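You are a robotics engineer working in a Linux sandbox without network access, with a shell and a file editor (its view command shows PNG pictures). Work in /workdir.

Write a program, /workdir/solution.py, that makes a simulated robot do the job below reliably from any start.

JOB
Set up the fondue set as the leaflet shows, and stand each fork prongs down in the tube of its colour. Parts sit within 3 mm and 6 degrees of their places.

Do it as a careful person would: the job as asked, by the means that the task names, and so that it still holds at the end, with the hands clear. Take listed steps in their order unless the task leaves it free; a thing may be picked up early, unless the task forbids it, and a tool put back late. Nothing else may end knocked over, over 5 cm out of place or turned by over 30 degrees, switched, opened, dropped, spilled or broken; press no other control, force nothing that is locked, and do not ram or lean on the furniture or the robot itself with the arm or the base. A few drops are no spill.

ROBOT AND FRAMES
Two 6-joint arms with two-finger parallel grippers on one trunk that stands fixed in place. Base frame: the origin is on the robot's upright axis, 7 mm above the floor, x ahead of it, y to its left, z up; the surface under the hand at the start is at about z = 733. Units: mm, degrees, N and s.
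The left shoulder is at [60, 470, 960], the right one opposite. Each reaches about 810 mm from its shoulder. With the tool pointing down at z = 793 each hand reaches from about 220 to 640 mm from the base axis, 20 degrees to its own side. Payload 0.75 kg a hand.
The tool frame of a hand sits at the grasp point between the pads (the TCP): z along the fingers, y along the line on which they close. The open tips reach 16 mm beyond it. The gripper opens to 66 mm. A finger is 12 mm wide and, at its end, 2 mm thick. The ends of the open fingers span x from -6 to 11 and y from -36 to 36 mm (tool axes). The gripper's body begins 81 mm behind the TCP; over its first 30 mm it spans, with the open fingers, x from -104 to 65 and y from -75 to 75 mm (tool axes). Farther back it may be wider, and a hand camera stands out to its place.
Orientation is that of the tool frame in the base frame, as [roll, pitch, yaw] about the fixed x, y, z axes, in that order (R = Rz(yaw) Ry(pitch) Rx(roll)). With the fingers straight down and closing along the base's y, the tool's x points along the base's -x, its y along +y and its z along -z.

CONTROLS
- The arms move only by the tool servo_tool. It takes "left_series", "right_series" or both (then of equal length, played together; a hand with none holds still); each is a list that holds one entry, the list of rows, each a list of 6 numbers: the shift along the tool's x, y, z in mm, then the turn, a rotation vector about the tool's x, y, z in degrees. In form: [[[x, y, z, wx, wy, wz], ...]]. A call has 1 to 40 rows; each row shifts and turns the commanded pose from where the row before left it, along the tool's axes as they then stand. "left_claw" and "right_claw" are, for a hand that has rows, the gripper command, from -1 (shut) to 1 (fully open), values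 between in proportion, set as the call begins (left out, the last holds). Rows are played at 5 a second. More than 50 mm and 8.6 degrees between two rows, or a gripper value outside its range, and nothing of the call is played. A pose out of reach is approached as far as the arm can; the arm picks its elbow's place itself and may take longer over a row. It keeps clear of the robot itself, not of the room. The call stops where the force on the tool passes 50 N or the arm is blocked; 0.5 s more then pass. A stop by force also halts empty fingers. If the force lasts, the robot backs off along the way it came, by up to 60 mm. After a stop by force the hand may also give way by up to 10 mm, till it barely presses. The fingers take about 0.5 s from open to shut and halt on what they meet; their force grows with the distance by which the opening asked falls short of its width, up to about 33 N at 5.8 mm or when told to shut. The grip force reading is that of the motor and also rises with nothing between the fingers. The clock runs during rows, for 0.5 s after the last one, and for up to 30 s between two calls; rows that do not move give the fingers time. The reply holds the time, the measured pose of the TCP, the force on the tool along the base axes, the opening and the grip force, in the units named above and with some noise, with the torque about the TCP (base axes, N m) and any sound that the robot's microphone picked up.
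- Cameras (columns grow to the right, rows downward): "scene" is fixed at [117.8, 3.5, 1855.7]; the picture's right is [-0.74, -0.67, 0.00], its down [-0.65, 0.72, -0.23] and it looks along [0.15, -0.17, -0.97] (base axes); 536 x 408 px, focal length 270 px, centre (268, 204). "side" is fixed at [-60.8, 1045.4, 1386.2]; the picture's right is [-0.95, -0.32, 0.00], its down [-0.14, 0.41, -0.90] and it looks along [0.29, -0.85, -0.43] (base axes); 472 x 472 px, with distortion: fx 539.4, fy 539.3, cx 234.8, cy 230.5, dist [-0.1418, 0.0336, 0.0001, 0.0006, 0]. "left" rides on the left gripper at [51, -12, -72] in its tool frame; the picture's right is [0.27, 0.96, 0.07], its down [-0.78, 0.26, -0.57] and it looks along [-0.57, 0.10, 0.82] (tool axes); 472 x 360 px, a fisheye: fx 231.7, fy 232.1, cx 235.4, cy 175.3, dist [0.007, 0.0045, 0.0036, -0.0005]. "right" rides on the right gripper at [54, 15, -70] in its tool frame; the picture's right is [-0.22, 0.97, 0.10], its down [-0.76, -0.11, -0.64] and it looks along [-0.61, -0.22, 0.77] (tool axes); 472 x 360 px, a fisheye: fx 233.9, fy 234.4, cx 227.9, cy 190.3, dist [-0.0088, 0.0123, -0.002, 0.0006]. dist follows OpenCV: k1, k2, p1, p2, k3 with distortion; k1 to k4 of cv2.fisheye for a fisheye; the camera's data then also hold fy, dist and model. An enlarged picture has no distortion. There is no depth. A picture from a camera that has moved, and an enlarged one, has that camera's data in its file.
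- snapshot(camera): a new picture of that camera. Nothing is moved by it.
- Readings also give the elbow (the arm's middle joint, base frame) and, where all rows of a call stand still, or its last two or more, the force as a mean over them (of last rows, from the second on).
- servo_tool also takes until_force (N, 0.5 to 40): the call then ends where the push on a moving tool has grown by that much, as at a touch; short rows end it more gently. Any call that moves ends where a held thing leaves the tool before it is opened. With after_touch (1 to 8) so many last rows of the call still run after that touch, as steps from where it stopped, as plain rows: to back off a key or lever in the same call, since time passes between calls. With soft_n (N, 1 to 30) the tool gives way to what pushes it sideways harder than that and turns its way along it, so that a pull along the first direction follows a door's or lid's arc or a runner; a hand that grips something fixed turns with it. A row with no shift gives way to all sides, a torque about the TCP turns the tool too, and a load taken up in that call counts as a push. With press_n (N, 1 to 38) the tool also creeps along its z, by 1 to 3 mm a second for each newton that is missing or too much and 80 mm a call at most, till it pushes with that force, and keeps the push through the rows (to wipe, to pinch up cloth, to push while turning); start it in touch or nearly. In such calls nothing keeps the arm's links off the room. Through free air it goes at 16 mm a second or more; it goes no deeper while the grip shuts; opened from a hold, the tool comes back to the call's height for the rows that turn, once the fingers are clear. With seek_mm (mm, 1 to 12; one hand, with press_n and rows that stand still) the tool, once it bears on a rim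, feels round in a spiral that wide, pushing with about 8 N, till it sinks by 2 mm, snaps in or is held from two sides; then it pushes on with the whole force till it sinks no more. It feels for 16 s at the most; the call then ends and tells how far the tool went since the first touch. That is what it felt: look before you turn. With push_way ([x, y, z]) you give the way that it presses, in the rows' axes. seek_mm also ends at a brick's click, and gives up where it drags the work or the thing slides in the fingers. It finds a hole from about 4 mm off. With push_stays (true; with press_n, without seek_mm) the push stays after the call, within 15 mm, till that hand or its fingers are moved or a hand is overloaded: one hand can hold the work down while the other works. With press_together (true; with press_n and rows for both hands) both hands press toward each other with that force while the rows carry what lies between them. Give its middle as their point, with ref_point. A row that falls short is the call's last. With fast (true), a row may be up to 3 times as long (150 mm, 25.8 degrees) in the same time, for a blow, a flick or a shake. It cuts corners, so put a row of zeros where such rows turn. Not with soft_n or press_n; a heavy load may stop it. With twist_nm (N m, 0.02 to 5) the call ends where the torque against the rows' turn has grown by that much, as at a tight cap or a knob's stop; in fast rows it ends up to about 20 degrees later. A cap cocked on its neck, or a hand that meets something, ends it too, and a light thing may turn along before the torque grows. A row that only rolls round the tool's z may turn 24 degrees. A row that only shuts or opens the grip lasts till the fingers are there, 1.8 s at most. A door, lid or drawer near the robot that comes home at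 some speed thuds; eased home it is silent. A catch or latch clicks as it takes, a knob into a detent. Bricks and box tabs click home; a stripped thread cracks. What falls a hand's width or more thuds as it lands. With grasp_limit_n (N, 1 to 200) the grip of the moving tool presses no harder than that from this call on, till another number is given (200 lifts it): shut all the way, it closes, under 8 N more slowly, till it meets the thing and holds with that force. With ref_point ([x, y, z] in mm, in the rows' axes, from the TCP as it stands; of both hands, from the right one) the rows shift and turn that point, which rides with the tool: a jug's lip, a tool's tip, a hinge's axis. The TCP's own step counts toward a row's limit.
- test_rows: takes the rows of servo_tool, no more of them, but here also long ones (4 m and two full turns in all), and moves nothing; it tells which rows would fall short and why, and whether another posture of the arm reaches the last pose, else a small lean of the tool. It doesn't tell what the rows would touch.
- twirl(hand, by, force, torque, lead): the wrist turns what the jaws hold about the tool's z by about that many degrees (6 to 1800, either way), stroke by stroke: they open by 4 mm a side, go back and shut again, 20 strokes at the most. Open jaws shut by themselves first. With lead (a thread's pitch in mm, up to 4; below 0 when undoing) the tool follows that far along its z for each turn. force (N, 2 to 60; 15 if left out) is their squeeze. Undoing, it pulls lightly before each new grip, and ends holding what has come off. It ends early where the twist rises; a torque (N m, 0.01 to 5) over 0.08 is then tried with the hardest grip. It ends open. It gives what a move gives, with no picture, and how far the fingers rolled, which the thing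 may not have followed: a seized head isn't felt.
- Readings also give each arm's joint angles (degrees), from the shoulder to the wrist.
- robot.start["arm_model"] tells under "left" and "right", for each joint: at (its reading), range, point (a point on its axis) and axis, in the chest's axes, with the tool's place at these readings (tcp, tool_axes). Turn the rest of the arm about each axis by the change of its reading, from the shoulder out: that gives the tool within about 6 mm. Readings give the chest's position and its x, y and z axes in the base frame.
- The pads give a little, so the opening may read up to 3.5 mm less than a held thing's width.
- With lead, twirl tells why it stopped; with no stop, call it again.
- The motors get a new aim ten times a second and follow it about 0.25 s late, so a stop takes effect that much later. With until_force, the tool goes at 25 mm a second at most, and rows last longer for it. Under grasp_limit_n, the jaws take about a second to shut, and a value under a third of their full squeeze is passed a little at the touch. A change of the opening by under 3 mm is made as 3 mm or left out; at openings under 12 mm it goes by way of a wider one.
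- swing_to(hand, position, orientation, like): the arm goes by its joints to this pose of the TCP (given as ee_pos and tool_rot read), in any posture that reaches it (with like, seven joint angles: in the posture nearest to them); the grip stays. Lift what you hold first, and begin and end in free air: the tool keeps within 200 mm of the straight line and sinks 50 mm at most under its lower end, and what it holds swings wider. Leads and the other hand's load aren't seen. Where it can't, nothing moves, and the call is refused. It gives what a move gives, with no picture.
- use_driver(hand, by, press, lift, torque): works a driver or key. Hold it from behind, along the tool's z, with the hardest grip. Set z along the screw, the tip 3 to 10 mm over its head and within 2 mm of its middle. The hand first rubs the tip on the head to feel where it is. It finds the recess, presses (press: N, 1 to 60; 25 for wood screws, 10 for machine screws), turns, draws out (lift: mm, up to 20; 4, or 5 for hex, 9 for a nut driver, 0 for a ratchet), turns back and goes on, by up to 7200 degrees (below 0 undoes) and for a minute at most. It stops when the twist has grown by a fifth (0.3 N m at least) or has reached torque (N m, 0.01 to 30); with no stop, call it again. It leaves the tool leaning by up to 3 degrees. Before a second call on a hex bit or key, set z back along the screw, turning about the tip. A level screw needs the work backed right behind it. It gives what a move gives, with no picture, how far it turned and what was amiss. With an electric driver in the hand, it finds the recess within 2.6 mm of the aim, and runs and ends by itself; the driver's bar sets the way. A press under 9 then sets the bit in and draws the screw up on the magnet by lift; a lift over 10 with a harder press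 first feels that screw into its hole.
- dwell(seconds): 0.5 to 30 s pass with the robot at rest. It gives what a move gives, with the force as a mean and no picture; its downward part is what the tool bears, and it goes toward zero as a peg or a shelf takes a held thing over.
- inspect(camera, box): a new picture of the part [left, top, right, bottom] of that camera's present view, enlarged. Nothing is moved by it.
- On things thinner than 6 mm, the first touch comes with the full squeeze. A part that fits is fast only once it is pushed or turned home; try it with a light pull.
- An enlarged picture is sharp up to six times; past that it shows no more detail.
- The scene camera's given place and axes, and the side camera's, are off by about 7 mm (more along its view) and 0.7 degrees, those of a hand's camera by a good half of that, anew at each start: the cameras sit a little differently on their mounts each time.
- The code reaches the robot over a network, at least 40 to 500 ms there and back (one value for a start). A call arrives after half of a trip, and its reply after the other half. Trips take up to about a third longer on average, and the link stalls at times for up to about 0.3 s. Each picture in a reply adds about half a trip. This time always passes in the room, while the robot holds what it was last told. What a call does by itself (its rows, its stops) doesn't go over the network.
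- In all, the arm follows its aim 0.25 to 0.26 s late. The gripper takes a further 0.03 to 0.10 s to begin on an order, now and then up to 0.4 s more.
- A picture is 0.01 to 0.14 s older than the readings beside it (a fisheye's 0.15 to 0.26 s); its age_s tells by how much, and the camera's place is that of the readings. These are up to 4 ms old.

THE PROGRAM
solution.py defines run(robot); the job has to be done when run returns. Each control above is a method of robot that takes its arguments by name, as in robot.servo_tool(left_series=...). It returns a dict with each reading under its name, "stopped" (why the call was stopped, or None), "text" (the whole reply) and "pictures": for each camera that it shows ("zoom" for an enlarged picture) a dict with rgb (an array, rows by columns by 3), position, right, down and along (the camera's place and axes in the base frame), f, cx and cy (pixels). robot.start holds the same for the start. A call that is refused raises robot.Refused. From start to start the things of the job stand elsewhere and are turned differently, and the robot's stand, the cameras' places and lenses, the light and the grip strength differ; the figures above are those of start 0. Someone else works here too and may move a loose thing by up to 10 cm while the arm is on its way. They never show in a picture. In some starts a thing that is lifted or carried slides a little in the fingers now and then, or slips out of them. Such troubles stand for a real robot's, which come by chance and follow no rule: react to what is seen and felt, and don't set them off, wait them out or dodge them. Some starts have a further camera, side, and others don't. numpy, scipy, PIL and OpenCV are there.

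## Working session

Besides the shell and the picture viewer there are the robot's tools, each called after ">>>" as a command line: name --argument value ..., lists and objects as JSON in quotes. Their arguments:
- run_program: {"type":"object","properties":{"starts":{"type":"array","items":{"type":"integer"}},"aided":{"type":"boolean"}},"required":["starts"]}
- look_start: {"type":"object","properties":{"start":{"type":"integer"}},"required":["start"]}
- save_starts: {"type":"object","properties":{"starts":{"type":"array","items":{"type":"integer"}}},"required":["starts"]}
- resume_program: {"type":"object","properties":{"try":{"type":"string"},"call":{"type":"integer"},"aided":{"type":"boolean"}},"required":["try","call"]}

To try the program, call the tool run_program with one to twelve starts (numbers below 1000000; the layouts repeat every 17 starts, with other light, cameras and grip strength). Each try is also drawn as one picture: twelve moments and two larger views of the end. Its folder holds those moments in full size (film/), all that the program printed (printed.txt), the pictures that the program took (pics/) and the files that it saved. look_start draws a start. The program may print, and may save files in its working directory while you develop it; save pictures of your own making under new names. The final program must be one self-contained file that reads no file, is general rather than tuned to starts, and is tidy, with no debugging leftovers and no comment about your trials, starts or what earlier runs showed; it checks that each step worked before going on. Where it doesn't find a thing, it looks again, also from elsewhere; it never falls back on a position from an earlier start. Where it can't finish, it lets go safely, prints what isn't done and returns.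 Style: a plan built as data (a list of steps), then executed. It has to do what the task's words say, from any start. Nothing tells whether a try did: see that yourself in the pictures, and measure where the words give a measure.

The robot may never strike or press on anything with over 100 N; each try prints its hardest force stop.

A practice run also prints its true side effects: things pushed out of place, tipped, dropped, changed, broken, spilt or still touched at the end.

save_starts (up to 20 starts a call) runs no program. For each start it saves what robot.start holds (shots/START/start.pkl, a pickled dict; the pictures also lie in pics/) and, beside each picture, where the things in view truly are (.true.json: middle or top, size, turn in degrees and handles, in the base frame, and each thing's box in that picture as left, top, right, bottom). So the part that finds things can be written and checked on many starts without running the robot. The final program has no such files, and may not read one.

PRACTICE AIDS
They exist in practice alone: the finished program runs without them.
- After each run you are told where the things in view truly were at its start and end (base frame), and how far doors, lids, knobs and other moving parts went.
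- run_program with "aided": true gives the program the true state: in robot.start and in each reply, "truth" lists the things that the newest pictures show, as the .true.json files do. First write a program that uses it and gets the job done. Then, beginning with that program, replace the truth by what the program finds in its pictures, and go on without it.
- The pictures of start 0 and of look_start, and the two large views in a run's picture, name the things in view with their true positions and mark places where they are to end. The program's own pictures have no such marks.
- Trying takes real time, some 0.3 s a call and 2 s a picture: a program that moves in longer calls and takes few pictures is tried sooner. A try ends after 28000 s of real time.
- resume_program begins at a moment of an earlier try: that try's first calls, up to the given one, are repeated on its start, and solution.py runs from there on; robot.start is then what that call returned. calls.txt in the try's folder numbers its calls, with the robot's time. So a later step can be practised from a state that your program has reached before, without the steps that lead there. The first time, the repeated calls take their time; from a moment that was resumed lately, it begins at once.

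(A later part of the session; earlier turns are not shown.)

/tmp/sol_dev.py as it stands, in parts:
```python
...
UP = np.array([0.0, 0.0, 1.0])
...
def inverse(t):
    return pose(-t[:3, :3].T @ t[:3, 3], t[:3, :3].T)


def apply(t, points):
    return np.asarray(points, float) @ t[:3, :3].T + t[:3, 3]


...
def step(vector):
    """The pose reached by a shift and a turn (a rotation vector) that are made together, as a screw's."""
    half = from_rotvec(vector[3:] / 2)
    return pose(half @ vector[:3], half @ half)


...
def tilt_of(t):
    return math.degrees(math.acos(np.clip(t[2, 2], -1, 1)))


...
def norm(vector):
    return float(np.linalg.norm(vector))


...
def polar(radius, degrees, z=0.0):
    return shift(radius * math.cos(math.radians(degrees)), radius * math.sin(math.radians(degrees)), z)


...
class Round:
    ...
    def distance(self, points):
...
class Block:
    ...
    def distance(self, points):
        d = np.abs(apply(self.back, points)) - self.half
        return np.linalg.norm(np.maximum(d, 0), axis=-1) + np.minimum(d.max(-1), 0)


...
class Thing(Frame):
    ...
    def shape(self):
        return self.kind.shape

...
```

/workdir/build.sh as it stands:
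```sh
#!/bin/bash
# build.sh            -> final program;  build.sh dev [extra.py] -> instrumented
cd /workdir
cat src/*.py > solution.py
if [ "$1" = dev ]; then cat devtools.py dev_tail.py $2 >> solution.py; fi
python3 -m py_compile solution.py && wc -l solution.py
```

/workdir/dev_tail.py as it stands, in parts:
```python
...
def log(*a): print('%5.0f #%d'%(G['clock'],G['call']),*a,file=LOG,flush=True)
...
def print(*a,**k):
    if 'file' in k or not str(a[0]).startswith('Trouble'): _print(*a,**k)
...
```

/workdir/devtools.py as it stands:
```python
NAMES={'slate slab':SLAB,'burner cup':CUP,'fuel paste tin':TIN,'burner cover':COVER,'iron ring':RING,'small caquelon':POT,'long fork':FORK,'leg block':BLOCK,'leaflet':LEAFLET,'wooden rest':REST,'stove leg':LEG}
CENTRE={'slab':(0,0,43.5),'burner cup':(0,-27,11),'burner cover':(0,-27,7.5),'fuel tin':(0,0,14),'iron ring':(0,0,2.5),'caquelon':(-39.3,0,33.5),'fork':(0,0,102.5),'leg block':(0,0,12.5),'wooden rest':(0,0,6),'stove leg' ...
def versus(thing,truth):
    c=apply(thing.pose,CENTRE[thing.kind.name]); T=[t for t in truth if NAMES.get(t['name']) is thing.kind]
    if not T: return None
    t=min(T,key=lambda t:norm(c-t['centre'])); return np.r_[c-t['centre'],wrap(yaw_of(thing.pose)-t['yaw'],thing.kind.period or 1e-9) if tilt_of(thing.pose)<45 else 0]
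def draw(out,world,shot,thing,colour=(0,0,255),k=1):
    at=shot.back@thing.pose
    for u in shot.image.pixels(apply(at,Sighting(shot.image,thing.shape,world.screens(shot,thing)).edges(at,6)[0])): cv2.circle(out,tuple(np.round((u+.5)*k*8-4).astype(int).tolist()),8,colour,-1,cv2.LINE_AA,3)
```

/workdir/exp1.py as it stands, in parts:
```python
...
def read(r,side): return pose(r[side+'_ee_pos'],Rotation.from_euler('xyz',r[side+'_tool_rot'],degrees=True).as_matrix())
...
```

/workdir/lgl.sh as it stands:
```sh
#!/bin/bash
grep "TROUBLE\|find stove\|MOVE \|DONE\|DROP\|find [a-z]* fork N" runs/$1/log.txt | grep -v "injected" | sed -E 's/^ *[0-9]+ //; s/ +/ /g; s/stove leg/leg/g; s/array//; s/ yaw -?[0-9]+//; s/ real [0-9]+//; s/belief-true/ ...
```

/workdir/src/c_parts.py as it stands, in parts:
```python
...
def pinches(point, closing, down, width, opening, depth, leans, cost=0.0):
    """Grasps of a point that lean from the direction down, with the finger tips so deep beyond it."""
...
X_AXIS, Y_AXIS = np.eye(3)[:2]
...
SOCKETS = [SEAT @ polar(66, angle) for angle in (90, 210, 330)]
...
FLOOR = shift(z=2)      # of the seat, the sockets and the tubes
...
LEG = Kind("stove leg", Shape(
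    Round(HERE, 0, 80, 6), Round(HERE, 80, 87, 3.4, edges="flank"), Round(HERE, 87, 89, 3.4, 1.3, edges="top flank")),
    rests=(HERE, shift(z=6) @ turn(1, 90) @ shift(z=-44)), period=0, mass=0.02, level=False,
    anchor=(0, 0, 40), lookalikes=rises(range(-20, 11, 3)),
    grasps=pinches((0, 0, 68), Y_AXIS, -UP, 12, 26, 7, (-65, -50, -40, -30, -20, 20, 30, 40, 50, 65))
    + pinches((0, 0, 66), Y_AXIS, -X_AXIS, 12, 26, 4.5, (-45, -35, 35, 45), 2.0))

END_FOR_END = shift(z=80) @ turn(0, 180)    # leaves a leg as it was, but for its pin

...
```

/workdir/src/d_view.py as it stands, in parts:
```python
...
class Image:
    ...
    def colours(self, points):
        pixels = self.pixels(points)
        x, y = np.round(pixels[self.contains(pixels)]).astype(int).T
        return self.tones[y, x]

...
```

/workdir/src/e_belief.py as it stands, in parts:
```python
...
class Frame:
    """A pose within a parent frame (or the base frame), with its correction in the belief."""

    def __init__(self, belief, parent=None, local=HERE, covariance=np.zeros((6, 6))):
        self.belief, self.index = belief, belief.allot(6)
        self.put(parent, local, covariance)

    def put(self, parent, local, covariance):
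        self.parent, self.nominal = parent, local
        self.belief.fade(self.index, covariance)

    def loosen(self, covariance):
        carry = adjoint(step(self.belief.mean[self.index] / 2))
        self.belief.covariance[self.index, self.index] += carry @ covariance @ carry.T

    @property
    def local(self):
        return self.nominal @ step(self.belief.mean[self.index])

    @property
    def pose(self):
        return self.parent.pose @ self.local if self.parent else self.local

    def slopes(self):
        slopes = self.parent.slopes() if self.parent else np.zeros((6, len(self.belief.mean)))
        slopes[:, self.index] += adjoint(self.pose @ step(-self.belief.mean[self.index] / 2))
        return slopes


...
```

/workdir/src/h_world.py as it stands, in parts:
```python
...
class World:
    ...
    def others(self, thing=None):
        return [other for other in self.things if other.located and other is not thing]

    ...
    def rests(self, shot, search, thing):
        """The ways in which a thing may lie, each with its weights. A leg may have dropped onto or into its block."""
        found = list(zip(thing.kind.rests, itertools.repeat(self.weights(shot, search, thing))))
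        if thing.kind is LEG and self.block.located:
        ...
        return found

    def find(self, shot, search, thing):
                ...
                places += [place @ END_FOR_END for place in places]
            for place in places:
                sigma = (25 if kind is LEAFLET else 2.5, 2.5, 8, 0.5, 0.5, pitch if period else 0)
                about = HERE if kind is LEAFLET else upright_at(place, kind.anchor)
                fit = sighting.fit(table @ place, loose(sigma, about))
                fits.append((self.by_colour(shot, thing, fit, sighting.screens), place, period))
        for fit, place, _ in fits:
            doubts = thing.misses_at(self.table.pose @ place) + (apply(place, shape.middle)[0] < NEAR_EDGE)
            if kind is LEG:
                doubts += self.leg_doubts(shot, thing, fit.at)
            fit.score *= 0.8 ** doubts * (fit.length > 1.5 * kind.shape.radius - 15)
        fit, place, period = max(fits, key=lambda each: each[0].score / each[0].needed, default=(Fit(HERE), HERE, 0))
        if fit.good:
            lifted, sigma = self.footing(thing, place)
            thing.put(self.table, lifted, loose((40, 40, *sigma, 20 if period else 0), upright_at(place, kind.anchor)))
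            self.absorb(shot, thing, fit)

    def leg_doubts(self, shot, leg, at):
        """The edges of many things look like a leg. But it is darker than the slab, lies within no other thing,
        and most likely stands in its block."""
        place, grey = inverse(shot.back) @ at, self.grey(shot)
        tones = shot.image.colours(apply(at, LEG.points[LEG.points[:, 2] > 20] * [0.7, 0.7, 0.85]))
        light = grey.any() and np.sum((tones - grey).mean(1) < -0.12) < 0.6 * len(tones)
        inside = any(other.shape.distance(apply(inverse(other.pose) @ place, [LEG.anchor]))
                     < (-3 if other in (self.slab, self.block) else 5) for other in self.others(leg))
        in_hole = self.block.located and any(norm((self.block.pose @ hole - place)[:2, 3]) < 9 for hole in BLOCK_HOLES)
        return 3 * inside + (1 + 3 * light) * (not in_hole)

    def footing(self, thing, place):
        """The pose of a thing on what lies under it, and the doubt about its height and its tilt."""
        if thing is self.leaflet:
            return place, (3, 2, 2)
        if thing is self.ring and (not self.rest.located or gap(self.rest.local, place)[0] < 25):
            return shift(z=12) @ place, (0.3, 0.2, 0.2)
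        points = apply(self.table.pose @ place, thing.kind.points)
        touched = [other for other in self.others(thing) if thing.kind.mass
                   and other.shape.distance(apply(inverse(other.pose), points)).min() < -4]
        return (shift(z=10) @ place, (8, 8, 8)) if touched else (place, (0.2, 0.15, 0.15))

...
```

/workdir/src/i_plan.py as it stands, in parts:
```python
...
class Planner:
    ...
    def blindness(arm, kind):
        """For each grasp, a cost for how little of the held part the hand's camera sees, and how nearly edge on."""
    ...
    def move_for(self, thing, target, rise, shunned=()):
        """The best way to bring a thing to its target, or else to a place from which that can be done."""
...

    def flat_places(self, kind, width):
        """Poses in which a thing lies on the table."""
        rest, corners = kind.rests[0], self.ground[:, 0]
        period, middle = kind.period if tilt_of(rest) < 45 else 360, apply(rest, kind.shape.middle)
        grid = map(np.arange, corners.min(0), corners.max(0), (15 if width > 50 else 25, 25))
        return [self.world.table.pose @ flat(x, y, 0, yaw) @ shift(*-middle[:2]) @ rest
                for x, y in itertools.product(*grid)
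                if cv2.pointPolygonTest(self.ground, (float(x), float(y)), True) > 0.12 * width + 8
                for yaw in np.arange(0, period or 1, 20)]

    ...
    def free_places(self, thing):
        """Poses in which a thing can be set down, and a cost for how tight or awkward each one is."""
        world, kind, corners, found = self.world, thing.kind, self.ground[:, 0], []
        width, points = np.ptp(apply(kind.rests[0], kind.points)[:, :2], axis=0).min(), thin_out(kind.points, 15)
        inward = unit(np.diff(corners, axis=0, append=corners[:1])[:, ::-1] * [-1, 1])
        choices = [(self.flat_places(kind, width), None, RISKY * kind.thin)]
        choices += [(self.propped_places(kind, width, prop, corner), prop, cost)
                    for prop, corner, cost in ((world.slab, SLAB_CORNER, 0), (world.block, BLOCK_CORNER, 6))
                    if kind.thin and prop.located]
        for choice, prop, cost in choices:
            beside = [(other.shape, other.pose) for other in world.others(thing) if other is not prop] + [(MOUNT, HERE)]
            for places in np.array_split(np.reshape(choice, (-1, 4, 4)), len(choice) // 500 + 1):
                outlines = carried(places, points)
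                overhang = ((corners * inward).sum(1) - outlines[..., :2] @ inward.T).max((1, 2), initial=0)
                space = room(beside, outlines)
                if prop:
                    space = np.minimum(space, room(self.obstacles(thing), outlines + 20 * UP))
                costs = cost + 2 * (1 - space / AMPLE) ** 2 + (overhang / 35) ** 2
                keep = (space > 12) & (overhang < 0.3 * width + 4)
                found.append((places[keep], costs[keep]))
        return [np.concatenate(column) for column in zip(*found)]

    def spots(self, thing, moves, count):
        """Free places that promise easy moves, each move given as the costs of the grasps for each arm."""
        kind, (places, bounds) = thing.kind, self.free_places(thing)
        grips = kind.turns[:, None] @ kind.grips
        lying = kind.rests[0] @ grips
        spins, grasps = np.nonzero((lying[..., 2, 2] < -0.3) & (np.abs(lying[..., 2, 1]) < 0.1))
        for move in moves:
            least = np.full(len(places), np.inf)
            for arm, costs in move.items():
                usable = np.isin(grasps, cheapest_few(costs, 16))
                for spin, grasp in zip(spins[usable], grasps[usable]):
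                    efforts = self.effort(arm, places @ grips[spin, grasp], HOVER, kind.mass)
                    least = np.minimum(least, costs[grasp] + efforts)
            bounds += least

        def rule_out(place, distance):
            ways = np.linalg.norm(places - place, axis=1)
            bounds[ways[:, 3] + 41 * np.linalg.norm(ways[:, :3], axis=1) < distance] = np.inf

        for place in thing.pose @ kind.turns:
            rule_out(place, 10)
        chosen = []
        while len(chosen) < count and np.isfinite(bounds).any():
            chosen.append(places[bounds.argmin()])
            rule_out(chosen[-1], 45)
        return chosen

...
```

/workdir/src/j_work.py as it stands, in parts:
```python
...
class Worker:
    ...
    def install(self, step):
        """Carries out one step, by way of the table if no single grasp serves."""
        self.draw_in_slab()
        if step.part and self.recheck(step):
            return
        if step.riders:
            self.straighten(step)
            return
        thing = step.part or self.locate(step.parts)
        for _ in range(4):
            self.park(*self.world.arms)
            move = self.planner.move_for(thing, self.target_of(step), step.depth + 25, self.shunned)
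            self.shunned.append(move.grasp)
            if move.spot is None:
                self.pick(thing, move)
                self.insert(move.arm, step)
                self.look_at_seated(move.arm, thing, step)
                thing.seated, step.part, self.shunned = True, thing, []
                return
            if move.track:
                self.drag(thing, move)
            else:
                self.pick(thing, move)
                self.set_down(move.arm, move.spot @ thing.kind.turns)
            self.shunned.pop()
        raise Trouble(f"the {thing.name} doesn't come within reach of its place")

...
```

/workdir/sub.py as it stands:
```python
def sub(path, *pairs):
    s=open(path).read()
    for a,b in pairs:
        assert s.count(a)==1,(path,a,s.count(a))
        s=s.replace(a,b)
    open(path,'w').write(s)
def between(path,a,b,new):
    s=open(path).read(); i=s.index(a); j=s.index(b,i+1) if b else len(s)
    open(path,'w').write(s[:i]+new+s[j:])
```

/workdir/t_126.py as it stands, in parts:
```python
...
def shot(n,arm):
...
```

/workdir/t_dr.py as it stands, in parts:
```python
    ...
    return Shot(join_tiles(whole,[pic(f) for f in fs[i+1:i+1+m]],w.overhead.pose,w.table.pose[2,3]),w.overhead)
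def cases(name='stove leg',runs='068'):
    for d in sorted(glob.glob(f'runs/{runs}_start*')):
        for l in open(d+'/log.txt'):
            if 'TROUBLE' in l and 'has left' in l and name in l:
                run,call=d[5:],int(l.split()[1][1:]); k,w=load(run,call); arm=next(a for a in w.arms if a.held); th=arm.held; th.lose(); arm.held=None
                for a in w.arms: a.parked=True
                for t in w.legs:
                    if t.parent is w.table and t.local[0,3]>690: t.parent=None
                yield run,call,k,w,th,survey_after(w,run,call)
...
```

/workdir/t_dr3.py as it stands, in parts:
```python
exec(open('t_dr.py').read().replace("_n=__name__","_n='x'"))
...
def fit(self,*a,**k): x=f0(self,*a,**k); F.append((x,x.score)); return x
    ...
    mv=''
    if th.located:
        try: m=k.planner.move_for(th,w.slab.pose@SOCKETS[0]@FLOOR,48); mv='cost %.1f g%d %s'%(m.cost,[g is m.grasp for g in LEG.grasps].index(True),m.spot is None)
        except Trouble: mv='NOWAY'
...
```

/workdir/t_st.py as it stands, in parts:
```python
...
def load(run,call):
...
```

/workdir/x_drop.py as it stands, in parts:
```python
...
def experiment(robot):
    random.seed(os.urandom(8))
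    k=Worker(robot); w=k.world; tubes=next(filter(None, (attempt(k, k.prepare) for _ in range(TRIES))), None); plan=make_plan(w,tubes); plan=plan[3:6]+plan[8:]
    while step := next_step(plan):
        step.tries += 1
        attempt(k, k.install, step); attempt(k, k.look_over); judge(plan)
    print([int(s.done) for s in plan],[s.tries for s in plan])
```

View /workdir/m.png

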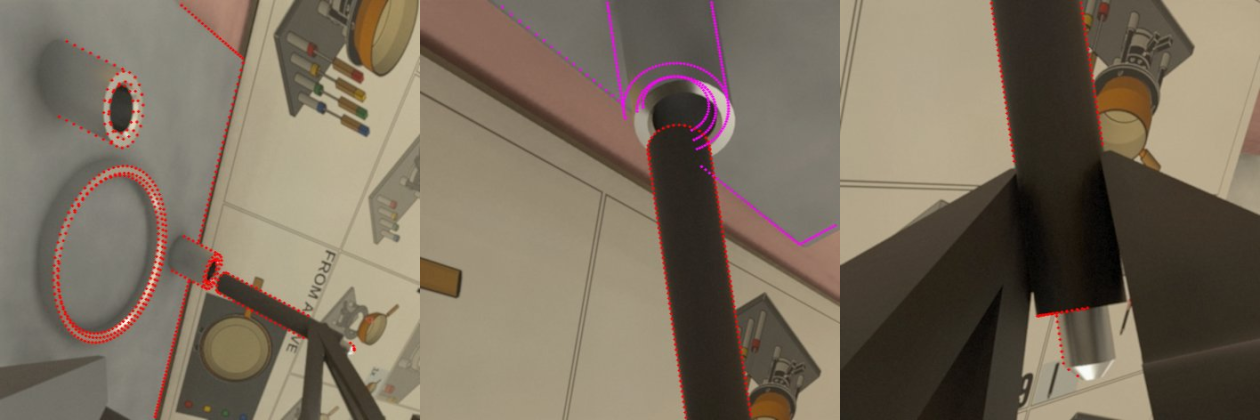

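```bash
cd /workdir && sed -i 's/plan=plan\[3:6\]+plan\[8:\]/plan=plan[3:6]/' x_drop.py && ./build.sh dev x_drop.py
```

```text
2723 solution.py
```

>>> run_program --starts '[156,157,160,161,162,163]' --aided true

```text
start 156: the program ran to its end; ended at 564 s after 397 calls; force stops 0; side effects: none; picture: runs/069_start156/film.png
truly, at the start (base frame, mm): slate slab middle [547.0, -91.0, 776.0], turned 177.0 degrees; burner cup middle [296.0, -63.0, 743.0], turned 179.0 degrees; fuel paste tin middle [285.0, -183.0, 746.0], turned -112.0 degrees; burner cover middle [326.0, 72.0, 740.0], turned 14.0 degrees; stove leg middle [269.0, -297.0, 782.0], turned 29.0 degrees; stove leg middle [276.0, -338.0, 782.0], turned 55.0 degrees; stove leg middle [283.0, -379.0, 782.0], turned -73.0 degrees; iron ring middle [542.0, 241.0, 747.0], turned -71.0 degrees; small caquelon middle [504.0, -301.0, 766.0], turned -160.0 degrees; long fork middle [246.0, 277.0, 738.0], turned -93.0 degrees; long fork middle [316.0, 297.0, 738.0], turned 88.0 degrees; long fork middle [403.0, 296.0, 738.0], turned 83.0 degrees; long fork middle [349.0, 297.0, 738.0], turned -95.0 degrees; leg block middle [276.0, -338.0, 745.0], turned -81.0 degrees; wooden rest middle [538.0, 238.0, 738.0], turned -92.0 degrees
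truly, at the end (base frame, mm): slate slab middle [547.0, -91.0, 776.0], turned 177.0 degrees; burner cup middle [296.0, -63.0, 743.0], turned 179.0 degrees; fuel paste tin middle [285.0, -183.0, 746.0], turned -112.0 degrees; burner cover middle [326.0, 72.0, 740.0], turned 14.0 degrees; stove leg middle [254.0, -222.0, 738.0], turned 11.0 degrees; stove leg middle [537.0, -57.0, 794.0], turned -159.0 degrees; stove leg middle [651.0, -64.0, 794.0], turned 78.0 degrees; iron ring middle [542.0, 241.0, 747.0], turned -71.0 degrees; small caquelon middle [504.0, -301.0, 766.0], turned -160.0 degrees; long fork middle [246.0, 277.0, 738.0], turned -93.0 degrees; long fork middle [316.0, 297.0, 738.0], turned 88.0 degrees; long fork middle [403.0, 296.0, 738.0], turned 83.0 degrees; long fork middle [349.0, 297.0, 738.0], turned -95.0 degrees
[1, 1, 0] [5, 2, 6]

start 157: the program ran to its end; ended at 769 s after 392 calls; force stops 0; side effects: none; picture: runs/069_start157/film.png
truly, at the start (base frame, mm): slate slab middle [515.0, -206.0, 775.0], turned -113.0 degrees; burner cup middle [334.0, -193.0, 742.0], turned 149.0 degrees; fuel paste tin middle [317.0, -328.0, 745.0], turned 64.0 degrees; burner cover middle [349.0, -19.0, 739.0], turned -15.0 degrees; stove leg middle [300.0, -448.0, 781.0], turned -49.0 degrees; stove leg middle [292.0, -489.0, 781.0], turned -78.0 degrees; stove leg middle [285.0, -531.0, 781.0], turned -134.0 degrees; iron ring middle [561.0, 109.0, 746.0], turned 67.0 degrees; small caquelon middle [488.0, -586.0, 765.0], turned 29.0 degrees; long fork middle [483.0, 188.0, 737.0], turned -111.0 degrees; long fork middle [441.0, 163.0, 737.0], turned -110.0 degrees; long fork middle [382.0, 157.0, 737.0],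 turned -104.0 degrees; long fork middle [331.0, 144.0, 737.0], turned -100.0 degrees; leg block middle [292.0, -489.0, 744.0], turned -100.0 degrees; wooden rest middle [562.0, 105.0, 737.0], turned -124.0 degrees; leaflet middle [805.0, -291.0, 864.0], turned -102.0 degrees
truly, at the end (base frame, mm): slate slab middle [514.0, -207.0, 775.0], turned -112.0 degrees; burner cup middle [334.0, -193.0, 742.0], turned 149.0 degrees; fuel paste tin middle [317.0, -328.0, 745.0], turned 64.0 degrees; burner cover middle [349.0, -19.0, 739.0], turned -15.0 degrees; stove leg middle [522.0, -100.0, 793.0], turned 97.0 degrees; stove leg middle [233.0, -445.0, 737.0], turned -172.0 degrees; stove leg middle [592.0, -190.0, 793.0], turned 112.0 degrees; iron ring middle [561.0, 109.0, 746.0], turned 67.0 degrees; small caquelon middle [503.0, -610.0, 765.0], turned 32.0 degrees; long fork middle [483.0, 188.0, 737.0], turned -111.0 degrees; long fork middle [441.0, 163.0, 737.0], turned -110.0 degrees; long fork middle [382.0, 157.0, 737.0], turned -104.0 degrees; long fork middle [331.0, 144.0, 737.0], turned -100.0 degrees; leg block middle [292.0, -489.0, 744.0], turned -100.0 degrees
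[1, 1, 0] [2, 5, 6]

start 160: the program ran to its end; ended at 564 s after 331 calls; force stops 0; side effects: none; picture: runs/069_start160/film.png
truly, at the start (base frame, mm): slate slab middle [634.0, -161.0, 782.0], turned -107.0 degrees; burner cup middle [452.0, -151.0, 750.0], turned -100.0 degrees; fuel paste tin middle [441.0, -282.0, 753.0], turned -127.0 degrees; burner cover middle [443.0, -8.0, 746.0], turned 160.0 degrees; stove leg middle [404.0, -379.0, 788.0], turned -172.0 degrees; stove leg middle [421.0, -418.0, 788.0], turned -131.0 degrees; stove leg middle [438.0, -456.0, 788.0], turned -89.0 degrees; iron ring middle [656.0, 147.0, 753.0], turned 92.0 degrees; small caquelon middle [594.0, -505.0, 772.0], turned 93.0 degrees; long fork middle [456.0, 189.0, 745.0], turned -103.0 degrees; long fork middle [500.0, 160.0, 745.0], turned -94.0 degrees; long fork middle [534.0, 99.0, 745.0], turned -92.0 degrees; long fork middle [412.0, 184.0, 745.0], turned -91.0 degrees; leg block middle [421.0, -418.0, 751.0], turned -67.0 degrees
truly, at the end (base frame, mm): slate slab middle [634.0, -161.0, 782.0], turned -107.0 degrees; burner cup middle [452.0, -151.0, 750.0], turned -100.0 degrees; fuel paste tin middle [441.0, -282.0, 753.0], turned -127.0 degrees; burner cover middle [443.0, -8.0, 746.0], turned 160.0 degrees; stove leg middle [711.0, -138.0, 800.0], turned -38.0 degrees; stove leg middle [633.0, -53.0, 800.0], turned -96.0 degrees; stove leg middle [599.0, -163.0, 800.0], turned -17.0 degrees; iron ring middle [656.0, 147.0, 753.0], turned 92.0 degrees; small caquelon middle [594.0, -505.0, 772.0], turned 93.0 degrees; long fork middle [456.0, 189.0, 745.0], turned -103.0 degrees; long fork middle [500.0, 160.0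, 745.0], turned -94.0 degrees; long fork middle [534.0, 99.0, 745.0], turned -92.0 degrees; long fork middle [412.0, 184.0, 745.0], turned -91.0 degrees
[1, 1, 1] [2, 2, 2]

start 161: the program ran to its end; ended at 578 s after 324 calls; force stops 0; side effects: none; picture: runs/069_start161/film.png
truly, at the start (base frame, mm): slate slab middle [553.0, -72.0, 778.0], turned -84.0 degrees; burner cup middle [324.0, -60.0, 746.0], turned -71.0 degrees; fuel paste tin middle [343.0, -275.0, 749.0], turned 35.0 degrees; burner cover middle [381.0, 43.0, 742.0], turned 24.0 degrees; stove leg middle [350.0, -390.0, 784.0], turned -95.0 degrees; stove leg middle [340.0, -431.0, 784.0], turned 130.0 degrees; stove leg middle [329.0, -471.0, 784.0], turned -102.0 degrees; iron ring middle [564.0, 224.0, 749.0], turned 83.0 degrees; small caquelon middle [600.0, -397.0, 768.0], turned -7.0 degrees; long fork middle [276.0, 312.0, 741.0], turned 97.0 degrees; long fork middle [322.0, 255.0, 741.0], turned 93.0 degrees; long fork middle [380.0, 244.0, 741.0], turned 86.0 degrees; long fork middle [433.0, 269.0, 741.0], turned 76.0 degrees; leg block middle [340.0, -431.0, 747.0], turned -105.0 degrees; wooden rest middle [566.0, 219.0, 741.0], turned -112.0 degrees
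truly, at the end (base frame, mm): slate slab middle [554.0, -72.0, 778.0], turned -84.0 degrees; burner cup middle [324.0, -60.0, 746.0], turned -71.0 degrees; fuel paste tin middle [343.0, -275.0, 749.0], turned 35.0 degrees; burner cover middle [381.0, 43.0, 742.0], turned 24.0 degrees; stove leg middle [522.0, -88.0, 797.0], turned -154.0 degrees; stove leg middle [510.0, 26.0, 797.0], turned 15.0 degrees; stove leg middle [614.0, -20.0, 797.0], turned 177.0 degrees; iron ring middle [564.0, 224.0, 749.0], turned 83.0 degrees; small caquelon middle [600.0, -397.0, 768.0], turned -7.0 degrees; long fork middle [276.0, 312.0, 741.0], turned 97.0 degrees; long fork middle [322.0, 255.0, 741.0], turned 93.0 degrees; long fork middle [380.0, 244.0, 741.0], turned 86.0 degrees; long fork middle [433.0, 269.0, 741.0], turned 76.0 degrees; leg block middle [340.0, -431.0, 747.0], turned -105.0 degrees
[1, 1, 1] [3, 2, 4]

start 162: the program ran to its end; ended at 519 s after 327 calls; force stops 0; side effects: none; picture: runs/069_start162/film.png
truly, at the start (base frame, mm): slate slab middle [534.0, -162.0, 774.0], turned -38.0 degrees; burner cup middle [326.0, -186.0, 742.0], turned 163.0 degrees; fuel paste tin middle [277.0, -350.0, 745.0], turned -77.0 degrees; burner cover middle [322.0, -28.0, 738.0], turned -7.0 degrees; stove leg middle [299.0, -434.0, 780.0], turned 160.0 degrees; stove leg middle [289.0, -475.0, 780.0], turned -79.0 degrees; stove leg middle [280.0, -516.0, 780.0], turned 171.0 degrees; iron ring middle [575.0, 72.0, 745.0], turned 78.0 degrees; small caquelon middle [549.0, -533.0, 764.0], turned 73.0 degrees; long fork middle [338.0, 198.0, 737.0], turned -82.0 degrees; long fork middle [424.0, 104.0, 737.0], turned 88.0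 degrees; long fork middle [376.0, 202.0, 737.0], turned 100.0 degrees; long fork middle [273.0, 189.0, 737.0], turned -90.0 degrees; wooden rest middle [572.0, 72.0, 737.0], turned -95.0 degrees; leg block middle [289.0, -475.0, 743.0], turned -103.0 degrees
truly, at the end (base frame, mm): slate slab middle [534.0, -162.0, 774.0], turned -38.0 degrees; burner cup middle [326.0, -186.0, 742.0], turned 163.0 degrees; fuel paste tin middle [277.0, -350.0, 745.0], turned -77.0 degrees; burner cover middle [322.0, -28.0, 738.0], turned -7.0 degrees; stove leg middle [433.0, -125.0, 792.0], turned 116.0 degrees; stove leg middle [523.0, -195.0, 792.0], turned -140.0 degrees; stove leg middle [539.0, -82.0, 792.0], turned 132.0 degrees; iron ring middle [575.0, 72.0, 745.0], turned 78.0 degrees; small caquelon middle [549.0, -533.0, 764.0], turned 73.0 degrees; long fork middle [338.0, 198.0, 737.0], turned -82.0 degrees; long fork middle [424.0, 104.0, 737.0], turned 88.0 degrees; long fork middle [376.0, 202.0, 737.0], turned 100.0 degrees; long fork middle [273.0, 189.0, 737.0], turned -90.0 degrees; leg block middle [287.0, -475.0, 743.0], turned -104.0 degrees
[1, 1, 1] [2, 2, 2]

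start 163: the program ran to its end; ended at 466 s after 329 calls; force stops 0; side effects: none; picture: runs/069_start163/film.png
truly, at the start (base frame, mm): slate slab middle [589.0, -117.0, 780.0], turned -91.0 degrees; burner cup middle [346.0, -156.0, 747.0], turned 173.0 degrees; fuel paste tin middle [451.0, -310.0, 750.0], turned -51.0 degrees; burner cover middle [358.0, -29.0, 744.0], turned 57.0 degrees; stove leg middle [467.0, -402.0, 786.0], turned -102.0 degrees; stove leg middle [468.0, -444.0, 786.0], turned 35.0 degrees; stove leg middle [469.0, -486.0, 786.0], turned 162.0 degrees; iron ring middle [623.0, 125.0, 751.0], turned 100.0 degrees; small caquelon middle [716.0, -427.0, 770.0], turned 2.0 degrees; long fork middle [424.0, 169.0, 742.0], turned -101.0 degrees; long fork middle [396.0, 185.0, 742.0], turned -95.0 degrees; long fork middle [282.0, 171.0, 742.0], turned -87.0 degrees; long fork middle [333.0, 225.0, 742.0], turned -73.0 degrees; wooden rest middle [625.0, 130.0, 742.0], turned -104.0 degrees; leg block middle [468.0, -444.0, 749.0], turned -89.0 degrees
truly, at the end (base frame, mm): slate slab middle [589.0, -117.0, 780.0], turned -91.0 degrees; burner cup middle [346.0, -156.0, 747.0], turned 173.0 degrees; fuel paste tin middle [451.0, -310.0, 750.0], turned -51.0 degrees; burner cover middle [358.0, -29.0, 744.0], turned 57.0 degrees; stove leg middle [466.0, -56.0, 750.0], turned 77.0 degrees; stove leg middle [476.0, -433.0, 806.0], turned 34.0 degrees; stove leg middle [556.0, -128.0, 798.0], turned -130.0 degrees; iron ring middle [623.0, 125.0, 751.0], turned 100.0 degrees; small caquelon middle [716.0, -427.0, 770.0], turned 2.0 degrees; long fork middle [424.0, 169.0, 742.0], turned -101.0 degrees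; long fork middle [396.0, 185.0, 742.0], turned -95.0 degrees; long fork middle [282.0, 171.0, 742.0], turned -87.0 degrees; long fork middle [333.0, 225.0, 742.0], turned -73.0 degrees
[0, 0, 1] [6, 6, 2]
```

```bash
cd /workdir; for s in 163 156 157; do echo == $s; ./lgl.sh 069_start$s | cut -c1-100 | uniq -f1 | head -34; done
```

```text
== 163
#62 MOVE leg right cost 8.0 grasp 21 final
#78 DROP leg
#80 T leg has left the right hand
#92 find leg (([ 469.5, -361. , 747.7]), 90,  z 31.5 tilt 87 d [ -9. 2.7 -16.5]')
#92 Tre is no way to grip the leg and to put it in its place
#102 MOVE leg right cost 2.2 grasp 8 final
#117 DROP leg
#119 T leg has left the right hand
#131 find leg (([ 467.8, -374. , 763.9]), 90,  z 31.5 tilt 87 d [ 9.9 0.3 -0.2]')
#131 Tre is no way to grip the leg and to put it in its place
#141 MOVE leg right cost 0.3 grasp 4 final
#157 DROP leg
#159 T leg has left the right hand
#171 find leg (([ 459.9, -482.6, 789.1]), 3,  z 69.5 tilt 0 d [-19. 0.1 -9.8]')
#171 MOVE leg right cost 0.3 grasp 14 final
#210 DONE leg
#222 Tre is no way to grip the leg and to put it in its place
#232 find leg (([ 461.3, -482.5, 789.1]), 3,  z 69.5 tilt 0 d [ 47.8 -13. -9.8]')
#232 MOVE leg right cost 14.8 grasp 26 final
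#236 T leg isn't where it was
#247 Tre is no way to grip the leg and to put it in its place
#257 find leg (([ 470.4, -363. , 748.2]), 90,  z 31.5 tilt 87 d [ -8.5 1.9 -16.6]')
#257 Tre is no way to grip the leg and to put it in its place
#267 MOVE leg right cost 17.3 grasp 26 final
#271 T leg isn't where it was
#282 find leg (([ 468.5, -372.8, 764.4]), 90,  z 31.5 tilt 87 d [ 1.1 0.3 -0.4]')
#282 MOVE leg right cost 19.2 grasp 26 final
#297 T right slip
#309 find leg (([462.8, -56.9, 745.7]), 90,  z 13.5 tilt 80 d [-0.2 -0.6 -1.7]')
#309 find leg (([ 462.4, -406. , 788.2]), 3,  z 69.5 tilt 0 d [-29.2 -13.9 -10.9]')
#309 Tre is no way to grip the leg and to put it in its place
#329 find leg (([472.1, -60.8, 746.8]), 90,  z 13.5 tilt 80 d [ 3.5 8.9 -0.5]')
== 156
#62 MOVE leg right cost 10.5 grasp 8 final
#78 DROP leg
#80 T leg has left the right hand
#92 find leg (([ 257.2, -222.1, 737.6]), 90,  z 5.5 tilt 90 d [0.8 1.3 0.9]')
#92 Tre is no way to grip the leg and to put it in its place
#102 MOVE leg right cost 1.0 grasp 7 final
#117 DROP leg
#119 T leg has left the right hand
#131 find leg (([ 283.3, -349.4, 787.6]), 3,  z 69.5 tilt 0 d [-1.4 5. -9.6]')
#131 MOVE leg right cost 1.0 grasp 17 final
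#206 DONE leg
#218 MOVE leg right cost 0.7 grasp 6 final
#233 DROP leg
#235 T leg has left the right hand
#247 find leg (([ 294.6, -438.6, 737.4]), 90,  z 5.5 tilt 90 d [ 0.8 -7.3 0.8]')
#247 Tre is no way to grip the leg and to put it in its place
#267 find leg (([ 282.6, -392.1, 762.4]), 90,  z 5.5 tilt 90 d [ 13.3 -46.3 25.9]')
#267 MOVE leg right cost 9.5 grasp 0 final
#271 T leg isn't where it was
#282 Tre is no way to grip the leg and to put it in its place
#292 find leg (([ 255.8, -221.2, 737.4]), 90,  z 5.5 tilt 90 d [-0.5 1.3 1. ]')
#292 Tre is no way to grip the leg and to put it in its place
#302 MOVE leg right cost 9.3 grasp 10 final
#352 DONE leg
#364 Tre is no way to grip the leg and to put it in its place
#374 find leg NOT FOUND
#386 find leg (([ 256.2, -222.1, 737.5]), 90,  z 5.5 tilt 90 d [-1.9 9. 0.8]')
#387 Tre is no way to grip the leg and to put it in its place
#397 find leg NOT FOUND
== 157
#63 MOVE leg right cost 0.7 grasp 6 final
#79 DROP leg
#81 T leg has left the right hand
#93 find leg (([ 284.2, -529.9, 785.4]), 0,  z 69.5 tilt 0 d [ 4.6 3.5 -11.6]')
#93 MOVE leg right cost 0.7 grasp 16 final
#133 DONE leg
#145 MOVE leg right cost 0.5 grasp 5 final
#160 DROP leg
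#162 T leg has left the right hand
#174 find leg (([ 240.4, -452.1, 738.4]), 90,  z 5.5 tilt 90 d [-0.5 -2.2 1.8]')
#174 Tre is no way to grip the leg and to put it in its place
#184 MOVE leg right cost 0.3 grasp 15 final
#199 DROP leg
#201 T leg has left the right hand
#213 find leg (([ 329.3, -437.8, 763.3]), 90,  z 23.5 tilt 119 d [ 2.4 -18.1 8.5]')
#213 MOVE leg right cost 2.6 grasp 1 final
#235 T fingers didn't close on the leg
#247 Tre is no way to grip the leg and to put it in its place
#257 find leg (([ 240.3, -450.8, 738.5]), 90,  z 5.5 tilt 90 d [-0.8 -2.4 1.9]')
#257 Tre is no way to grip the leg and to put it in its place
#267 find leg NOT FOUND
#267 MOVE leg right cost 2.3 grasp 11 final
#280 T fingers didn't close on the leg
#292 find leg NOT FOUND
#292 MOVE leg right cost 3.6 grasp 27 final
#305 T fingers didn't close on the leg
#317 find leg NOT FOUND
#317 MOVE leg right cost 3.3 grasp 26 final
#360 DONE leg
#372 find leg (([ 243.7, -446.6, 739.3]), 90,  z 5.5 tilt 90 d [0.5 0.5 1.9]')
#372 Tre is no way to grip the leg and to put it in its place
#382 find leg (([ 243.7, -446.4, 739.3]), 90,  z 5.5 tilt 90 d [0.4 0.4 1.9]')
#382 Tre is no way to grip the leg and to put it in its place
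#392 find leg NOT FOUND
```

```bash
cd /workdir && cat > t_bl.py <<'E'
exec(open('t_st.py').read())
k,w=load('069_start156',92); print(k.planner.blindness(w.arms[0],LEG))
E
python3 t_bl.py; python3 - <<'E'
from sub import sub
sub('src/c_parts.py',("""(-45, -35, 35, 45), 2.0))
""","""(-45, -35, 35, 45), 2.0)
    + [grasp for z in (20, 40, 60) for grasp in pinches((0, 0, z), Y_AXIS, -X_AXIS, 12, 24, 4.5, (-15, 15), 3.0)])
"""))
sub('src/e_belief.py',("""    @property
    def middle(self):
""","""    @property
    def rest(self):
        \"\"\"The way of lying on a table that is nearest to its pose.\"\"\"
        return min(self.kind.rests, key=lambda rest: abs(tilt_of(rest) - tilt_of(self.pose)))

    @property
    def middle(self):
"""))
sub('src/i_plan.py',
("""    def flat_places(self, kind, width):
        \"\"\"Poses in which a thing lies on the table.\"\"\"
        rest, corners = kind.rests[0], self.ground[:, 0]
""","""    def flat_places(self, thing, width):
        \"\"\"Poses in which a thing lies on the table.\"\"\"
        kind, rest, corners = thing.kind, thing.rest, self.ground[:, 0]
"""),
("np.ptp(apply(kind.rests[0], kind.points)","np.ptp(apply(thing.rest, kind.points)"),
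("self.flat_places(kind, width)","self.flat_places(thing, width)"),
("lying = kind.rests[0] @ grips","lying = thing.rest @ grips"))
E
python3 t_bl.py; grep -n "rests\[0\]" src/*.py
cat > t_nw.py <<'E'
exec(open('t_st.py').read())
for d in sorted(glob.glob('runs/06[89]_start*')):
    done=[]
    for l in open(d+'/log.txt'):
        if 'no way to grip the stove' in l:
            call=int(l.split()[1][1:]); k,w=load(d[5:],call)
            for th in w.legs:
                if th.parent is w.table and tilt_of(th.pose)>45 and th.middle[0]<680 and not any(norm(th.pose[:3,3]-q)<8 for q in done):
                    done.append(th.pose[:3,3]); out=[]; t=time.time()
                    for s in SOCKETS:
                        if any(o.seated and norm((o.local-s)[:2,3])<5 for o in w.legs): continue
                        try: m=k.planner.move_for(th,w.slab.pose@s@FLOOR,48); out.append('%.1f g%d %s'%(m.cost,[g is m.grasp for g in LEG.grasps].index(True),'final' if m.spot is None else np.round(apply(m.spot,LEG.anchor))))
                        except Trouble: out.append('NOWAY')
                    print(d[-12:],call,np.round(th.middle),np.round(th.pose[:2,2],1),out,'%.0fs'%(time.time()-t),flush=True)
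E
python3 t_nw.py
```

```text
[0.4  0.28 0.1  0.01 0.   0.01 0.07 0.02 0.   0.   0.4  0.28 0.1  0.   0.   0.01 0.07 0.02 0.   0.   0.   0.   0.   0.   0.   0.1  0.28 0.18]
[0.4  0.28 0.1  0.01 0.   0.01 0.07 0.02 0.   0.   0.4  0.28 0.1  0.   0.   0.01 0.07 0.02 0.   0.   0.   0.   0.   0.   0.   0.1  0.28 0.18 0.18 0.28 0.   0.   0.   0.   0.   0.   0.   0.   0.18
 0.22]
068_start147 115 [ 337. -292.  741.] [ 0.4 -0.9] ['24.6 g37 [ 444. -323.  741.]', '10.6 g38 [293.  27. 741.]', '11.1 g37 [ 419. -298.  741.]'] 18s
068_start157 176 [ 277. -481.  763.] [-1.  -0.2] ['14.6 g37 [ 362. -577.  738.]', '14.5 g37 [ 362. -577.  738.]'] 21s
069_start156 92 [ 257. -222.  738.] [-0.2  1. ] ['NOWAY', 'NOWAY', 'NOWAY'] 3s
069_start156 247 [ 295. -439.  737.] [-0.2  1. ] ['13.8 g35 [ 342. -277.  737.]', '17.8 g29 [ 342. -302.  737.]'] 13s
069_start156 282 [ 289. -422.  762.] [ 0.2 -1. ] ['1.8 g1 final', '9.3 g10 final'] 7s
069_start156 387 [ 256. -222.  737.] [ 0.2 -1. ] ['15.4 g36 [ 392. -201.  738.]'] 7s
069_start157 174 [ 240. -452.  738.] [-0.1  1. ] ['NOWAY', 'NOWAY'] 2s
069_start157 247 [ 331. -436.  764.] [ 1.  -0.1] ['2.0 g1 final', '2.3 g1 final'] 1s
069_start163 92 [ 469. -361.  748.] [0. 1.] ['17.4 g32 [ 543. -411.  739.]', '8.3 g35 final', '6.8 g35 final'] 16s
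069_start163 131 [ 468. -374.  764.] [-0. -1.] ['16.2 g32 [ 543. -411.  739.]', '7.5 g39 final', '6.3 g39 final'] 16s
069_start163 309 [463. -57. 746.] [ 0.9 -0.4] ['23.3 g29 [ 568. -461.  739.]', '10.9 g29 [ 543. -411.  739.]'] 9s
```

```bash
cd /workdir && python3 - <<'E'
from sub import sub
sub('src/c_parts.py',("""    + [grasp for z in (20, 40, 60) for grasp in pinches((0, 0, z), Y_AXIS, -X_AXIS, 12, 24, 4.5, (-15, 15), 3.0)])
""","""    + [grasp for z in (20, 40, 60) for grasp in pinches((0, 0, z), Y_AXIS, -X_AXIS, 12, 24, 4.5, (-12, 0, 12), 40.0)])
"""))
sub('src/j_work.py',("""                thing.seated, step.part, self.shunned = True, thing, []
""","""                thing.seated, step.part, self.shunned = True, thing, []
                for other in step.parts:    # it may have been in their way
                    del other.missed[1:]
"""))
E
python3 t_nw.py; awk '{n=substr($2,2)+0} n>=282&&n<=297' runs/069_start163/log.txt | grep -v "creep\|slab score\|block score\|survey" | sed -E 's/ +/ /g' | cut -c1-150; grep "#236\|#271" runs/069_start163/log.txt | grep pic | cut -c1-100
```

```text
068_start147 115 [ 337. -292.  741.] [ 0.4 -0.9] ['41.0 g25 [ 469. -273.  741.]', '12.4 g25 [443.   2. 741.]', '13.8 g25 [293. -96. 741.]'] 19s
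068_start157 176 [ 277. -481.  763.] [-1.  -0.2] ['50.8 g42 [ 362. -577.  738.]', '49.8 g44 final'] 21s
069_start156 92 [ 257. -222.  738.] [-0.2  1. ] ['55.2 g32 [ 392. -201.  738.]', '69.9 g32 [ 367. -202.  738.]', '55.6 g32 [ 392. -201.  738.]'] 24s
069_start156 247 [ 295. -439.  737.] [-0.2  1. ] ['14.2 g22 [ 366. -350.  737.]', '21.7 g22 [ 367. -352.  737.]'] 15s
069_start156 282 [ 289. -422.  762.] [ 0.2 -1. ] ['1.8 g1 final', '9.3 g10 final'] 6s
069_start156 387 [ 256. -222.  737.] [ 0.2 -1. ] ['52.0 g40 [ 392. -201.  738.]'] 7s
069_start157 174 [ 240. -452.  738.] [-0.1  1. ] ['NOWAY', 'NOWAY'] 2s
069_start157 247 [ 331. -436.  764.] [ 1.  -0.1] ['2.0 g1 final', '2.3 g1 final'] 2s
069_start163 92 [ 469. -361.  748.] [0. 1.] ['53.1 g35 [ 368. -311.  739.]', '45.7 g39 final', '44.0 g39 final'] 17s
069_start163 131 [ 468. -374.  764.] [-0. -1.] ['17.4 g22 [ 368. -311.  739.]', '13.2 g22 [ 368. -311.  739.]', '13.8 g25 [ 368. -309.  739.]'] 17s
069_start163 309 [463. -57. 746.] [ 0.9 -0.4] ['25.2 g25 [ 543. -359.  739.]', '13.1 g22 [ 368. -311.  739.]'] 9s
 399 #282 find stove leg (array([ 468.5, -372.8, 764.4]), 90, 'true [ 251.1 -115.6 31.5] yaw -79 tilt 87 belief-true [ 1.1 0.3 -0.4]')
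 399 #282 MOVE stove leg right cost 19.2 grasp 26 final real 521
 418 #283 travel right err [ 1.1 -1. 0.4] q [ 29 39 85 -26 80 -50] open 25.9
 419 #285 pic 44 stove leg score 0.76 len 208 d [ 0.8 0.3 1.1 -0.3 -0.4 0. ] 
 419 #285 stove leg tilt 89.8 true [ 251.1 -115.6 31.5] yaw -79 tilt 87 belief-true [ 0.6 0.2 -0.7]
 424 #287 hover 13 [-0.8 -0.5 12.2]
 425 #289 pic 45 stove leg score 0.77 len 208 d [ 0.1 -0.4 0.3 -0. -0.2 0. ] 
 425 #289 stove leg tilt 89.6 true [ 251.1 -115.6 31.5] yaw -79 tilt 87 belief-true [ 0.5 0.3 -0.7]
 427 #290 hover 4 [-0.9 -0.7 3.4]
 428 #291 sink [-0. -1.1 -0. ]
 429 #292 grip 0 -> 10.8 21.5
 431 #293 straight err [-0.4 -0.4 -0.5] 0.1 open 10.8
 432 #295 pic 46 stove leg score 0.81 len 170 d [0.6 0.1 0.3 0.2 0.9 0. ] 
 432 #295 stove leg tilt 88.8 true [ 251.1 -116.6 76.5] yaw -80 tilt 87 belief-true [ 0.3 0.8 -0.4]
 436 #296 STOPPED [0.2, -2.7, -1.6] [-53.0, -16.2, 0.0, 103.2, 1.6, 91.6, -3.2] 66.1 [-1.0, 0.1, -0.6] [27.1, 38.2, 0.0, 55.2, 9.5, 82.5, -55.8] 0.0
 436 #296 REGAIN right [ 0.1 0. -0. 0. -0.1 -0.2 -0. -0.1 -0.1 0.1 0.1 0. ]
 437 #297 TROUBLE the right arm was stopped (stopped in row 12 (right hand): the held thing left the tool; the commanded pose is now the measured one)
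  354 #236    pic 37 stove leg score 0.08 len 157 d [-0.7  0.4 13.3  1.8 -1.   0. ] MISS
  393 #271    pic 42 stove leg score 0.08 len 160 d [-0.1 -0.7  8.5 -0.1 -1.   0. ] MISS
```

```bash
cd /workdir && python3 - <<'E'
import re
s=open('src/h_world.py').read()
a=s.index('    def leg_doubts'); b=s.index('    def footing')
s=s[:a]+'''    def false_leg(self, shot, leg, at):
        """The edges of many things look like a leg. But that lies within no other thing,
        is darker than the slab, and has a bright pin."""
        place, grey = inverse(shot.back) @ at, self.grey(shot).mean() or np.inf
        inside = any(other.shape.distance(apply(inverse(other.pose) @ place, [LEG.anchor]))
                     < (-3 if other in (self.slab, self.block) else 5) for other in self.others(leg))
        shank, pin = (shot.image.colours(apply(at, points)).mean(1) for points in (SHANK, PIN))
        return inside or not len(shank) or np.median(shank) > min(grey - 0.12, pin.max(initial=0) - 0.2)

'''+s[b:]
s=s.replace("""            if kind is LEG:
                doubts += self.leg_doubts(shot, thing, fit.at)
""","""            doubts += 3 * (kind is LEG and self.false_leg(shot, thing, fit.at))
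""")
open('src/h_world.py','w').write(s)
from sub import sub
sub('src/c_parts.py',("END_FOR_END = shift","""SHANK = np.array([polar(4.6, 137 * k, k)[:3, 3] for k in range(20, 76)])     # points of a leg
PIN = np.outer(range(82, 90), UP)
END_FOR_END = shift"""))
E
sed -i "s/def cases(name='stove leg',runs='068')/def cases(name='stove leg',runs=os.environ.get('R','068'))/" t_dr.py
sed -i '/if th.located:/,/except Trouble/d' t_dr3.py
(python3 t_dr3.py > a.txt &  R=069 python3 t_dr3.py > b.txt; wait); cat a.txt b.txt; python3 t_147.py | tail -20 | cut -c1-70; R=069 python3 t_dr.py >/dev/null
```

```text
0 0.80 [-147 7 3] 90 | 0.79 [-138 10 15] 90 | 0.74 [-125 6 3] 90 
1 0.54 [ -9 -23 7] 0 
2 0.69 [48 -6 26] 90 | 0.65 [-40 -8 29] 90 | 0.60 [-27 -8 26] 90 
3 0.30 [-299 493 18] 0 
4 0.70 [-3 0 5] 0 | 0.51 [-17 -3 37] 0 | 0.34 [ 6 2 -18] 0 
5 0.70 [-60 4 5] 0 | 0.42 [-84 -11 39] 90 | 0.42 [-16 32 33] 90 
6 0.74 [ 22 -15 29] 90 | 0.71 [ 27 -12 41] 90 | 0.63 [-9 58 26] 90 
7 0.71 [ 22 -17 28] 90 | 0.69 [ 50 -19 6] 0 | 0.59 [-10 56 25] 90 
8 0.52 [-56 -8 4] 0 
9 0.61 [ -4 -22 6] 0 
10 0.63 [ 50 -16 5] 0 | 0.33 [-28 23 15] 90 | 0.32 [52 23 15] 90 
11 0.59 [-40 4 7] 0 | 0.56 [-34 5 -5] 0 | 0.44 [22 17 33] 90 
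12 0.66 [ 14 -13 19] 0 | 0.63 [ 22 -12 6] 0 | 0.48 [-29 -23 29] 90 
13 0.81 [82 32 23] 90 | 0.69 [45 22 6] 0 | 0.52 [-4 10 31] 90 
14 0.41 [-67 -1 31] 90 | 0.39 [12 4 37] 90 
15 0.60 [-8 -6 6] 0 | 0.38 [38 4 29] 90 | 0.33 [-89 1 34] 90 
16 0.72 [42 -2 6] 0 | 0.66 [-41 0 7] 0 | 0.33 [-253 -76 6] 1 
0 0.76 [-75 -2 9] 90 | 0.73 [-155 -4 8] 90 | 0.72 [-144 -4 3] 90 
1 0.65 [20 2 7] 0 | 0.40 [68 11 61] 90 | 0.36 [-13 -3 51] 90 
2 0.96 [156 2 -12] 90 | 0.95 [146 0 8] 90 | 0.85 [66 -4 8] 90 
3 0.69 [-43 6 6] 0 | 0.42 [-66 -9 40] 90 | 0.41 [ 2 36 34] 90 
4 0.78 [-13 50 -6] 90 | 0.74 [-7 54 10] 89 | 0.71 [64 75 -4] 90 
5 0.49 [55 21 31] 90 | 0.48 [60 27 43] 90 | 0.47 [ 64 -60 32] 90 
6 0.61 [-55 -11 6] 0 | 0.31 [-56 435 20] 1 
7 0.87 [107 -63 3] 90 | 0.74 [ 37 -103 2] 90 | 0.35 [40 0 17] 0 
8 0.61 [42 0 5] 0 | 0.50 [38 -2 16] 0 
9 0.37 [-54 15 9] 0 
10 0.66 [ 8 12 7] 0 
11 0.63 [ 49 -16 6] 0 
12 0.56 [-44 11 7] 0 | 0.41 [-31 22 23] 0 | 0.33 [55 27 30] 90 
13 0.57 [-1 0 5] 0 
14 0.66 [24 7 17] 0 | 0.33 [64 24 14] 90 
15 0.90 [-45 4 4] 90 | 0.90 [-125 7 4] 90 | 0.87 [-114 4 29] 90 
16 0.61 [-114 4 27] 90 | 0.59 [-25 0 35] 90 | 0.50 [-95 4 29] 90 
17 0.43 [57 -6 2] 0 | 0.31 [-9 13 9] 0 
138 (array([ 342.97, -352.3 ,  790.45]), 1) 3.3s
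    0.51 0.26 95 [-54.04  24.37   6.44] [-53.92  23.34  16.67] 90
    0.32 0.16 229 [-613.87  171.42    7.96] [-615.01  171.81   18.99] 
    0.55 0.28 88 [52.69 26.85  6.24] [52.7  23.03 16.88] 90
    0.31 0.16 201 [-639.89  181.95    8.05] [-639.77  180.09   12.21] 
218 (array([ 379.6 , -390.87,  789.17]), 0) 3.2s
    0.50 0.26 88 [-54.04  24.38   6.45] [-53.99  23.26  16.44] 90
    0.45 0.23 86 [52.69 26.86  6.25] [52.62 21.9  17.44] 90
    0.63 0.32 113 [-141.89  443.59    7.88] [-140.74  447.34   14.13] 
    0.27 0.14 123 [-612.08  170.55    7.96] [-612.05  168.23   10.58] 
276 (array([ 392.19, -428.79,  791.9 ]), 4) 3.2s
    0.52 0.27 84 [-54.04  24.37   6.43] [-53.97  23.35  16.98] 90
    0.55 0.28 84 [50.02 25.94  6.23] [49.99 21.95 16.13] 90
    0.29 0.15 212 [-634.26  293.24    8.37] [-634.38  292.     18.66] 
    0.32 0.16 229 [-613.87  171.42    7.96] [-614.2   170.66   16.29] 
291 (array([ 392.59, -428.43,  791.78]), 3) 3.3s
    0.51 0.26 84 [-54.04  24.39   6.43] [-53.96  23.25  17.02] 90
    0.56 0.29 84 [50.02 25.93  6.23] [50.   22.02 16.15] 90
    0.31 0.16 194 [-652.55  183.34    8.07] [-650.47  181.45    3.36] 
    0.27 0.14 249 [-634.25  293.25    8.37] [-633.81  291.02   15.  ] 
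```

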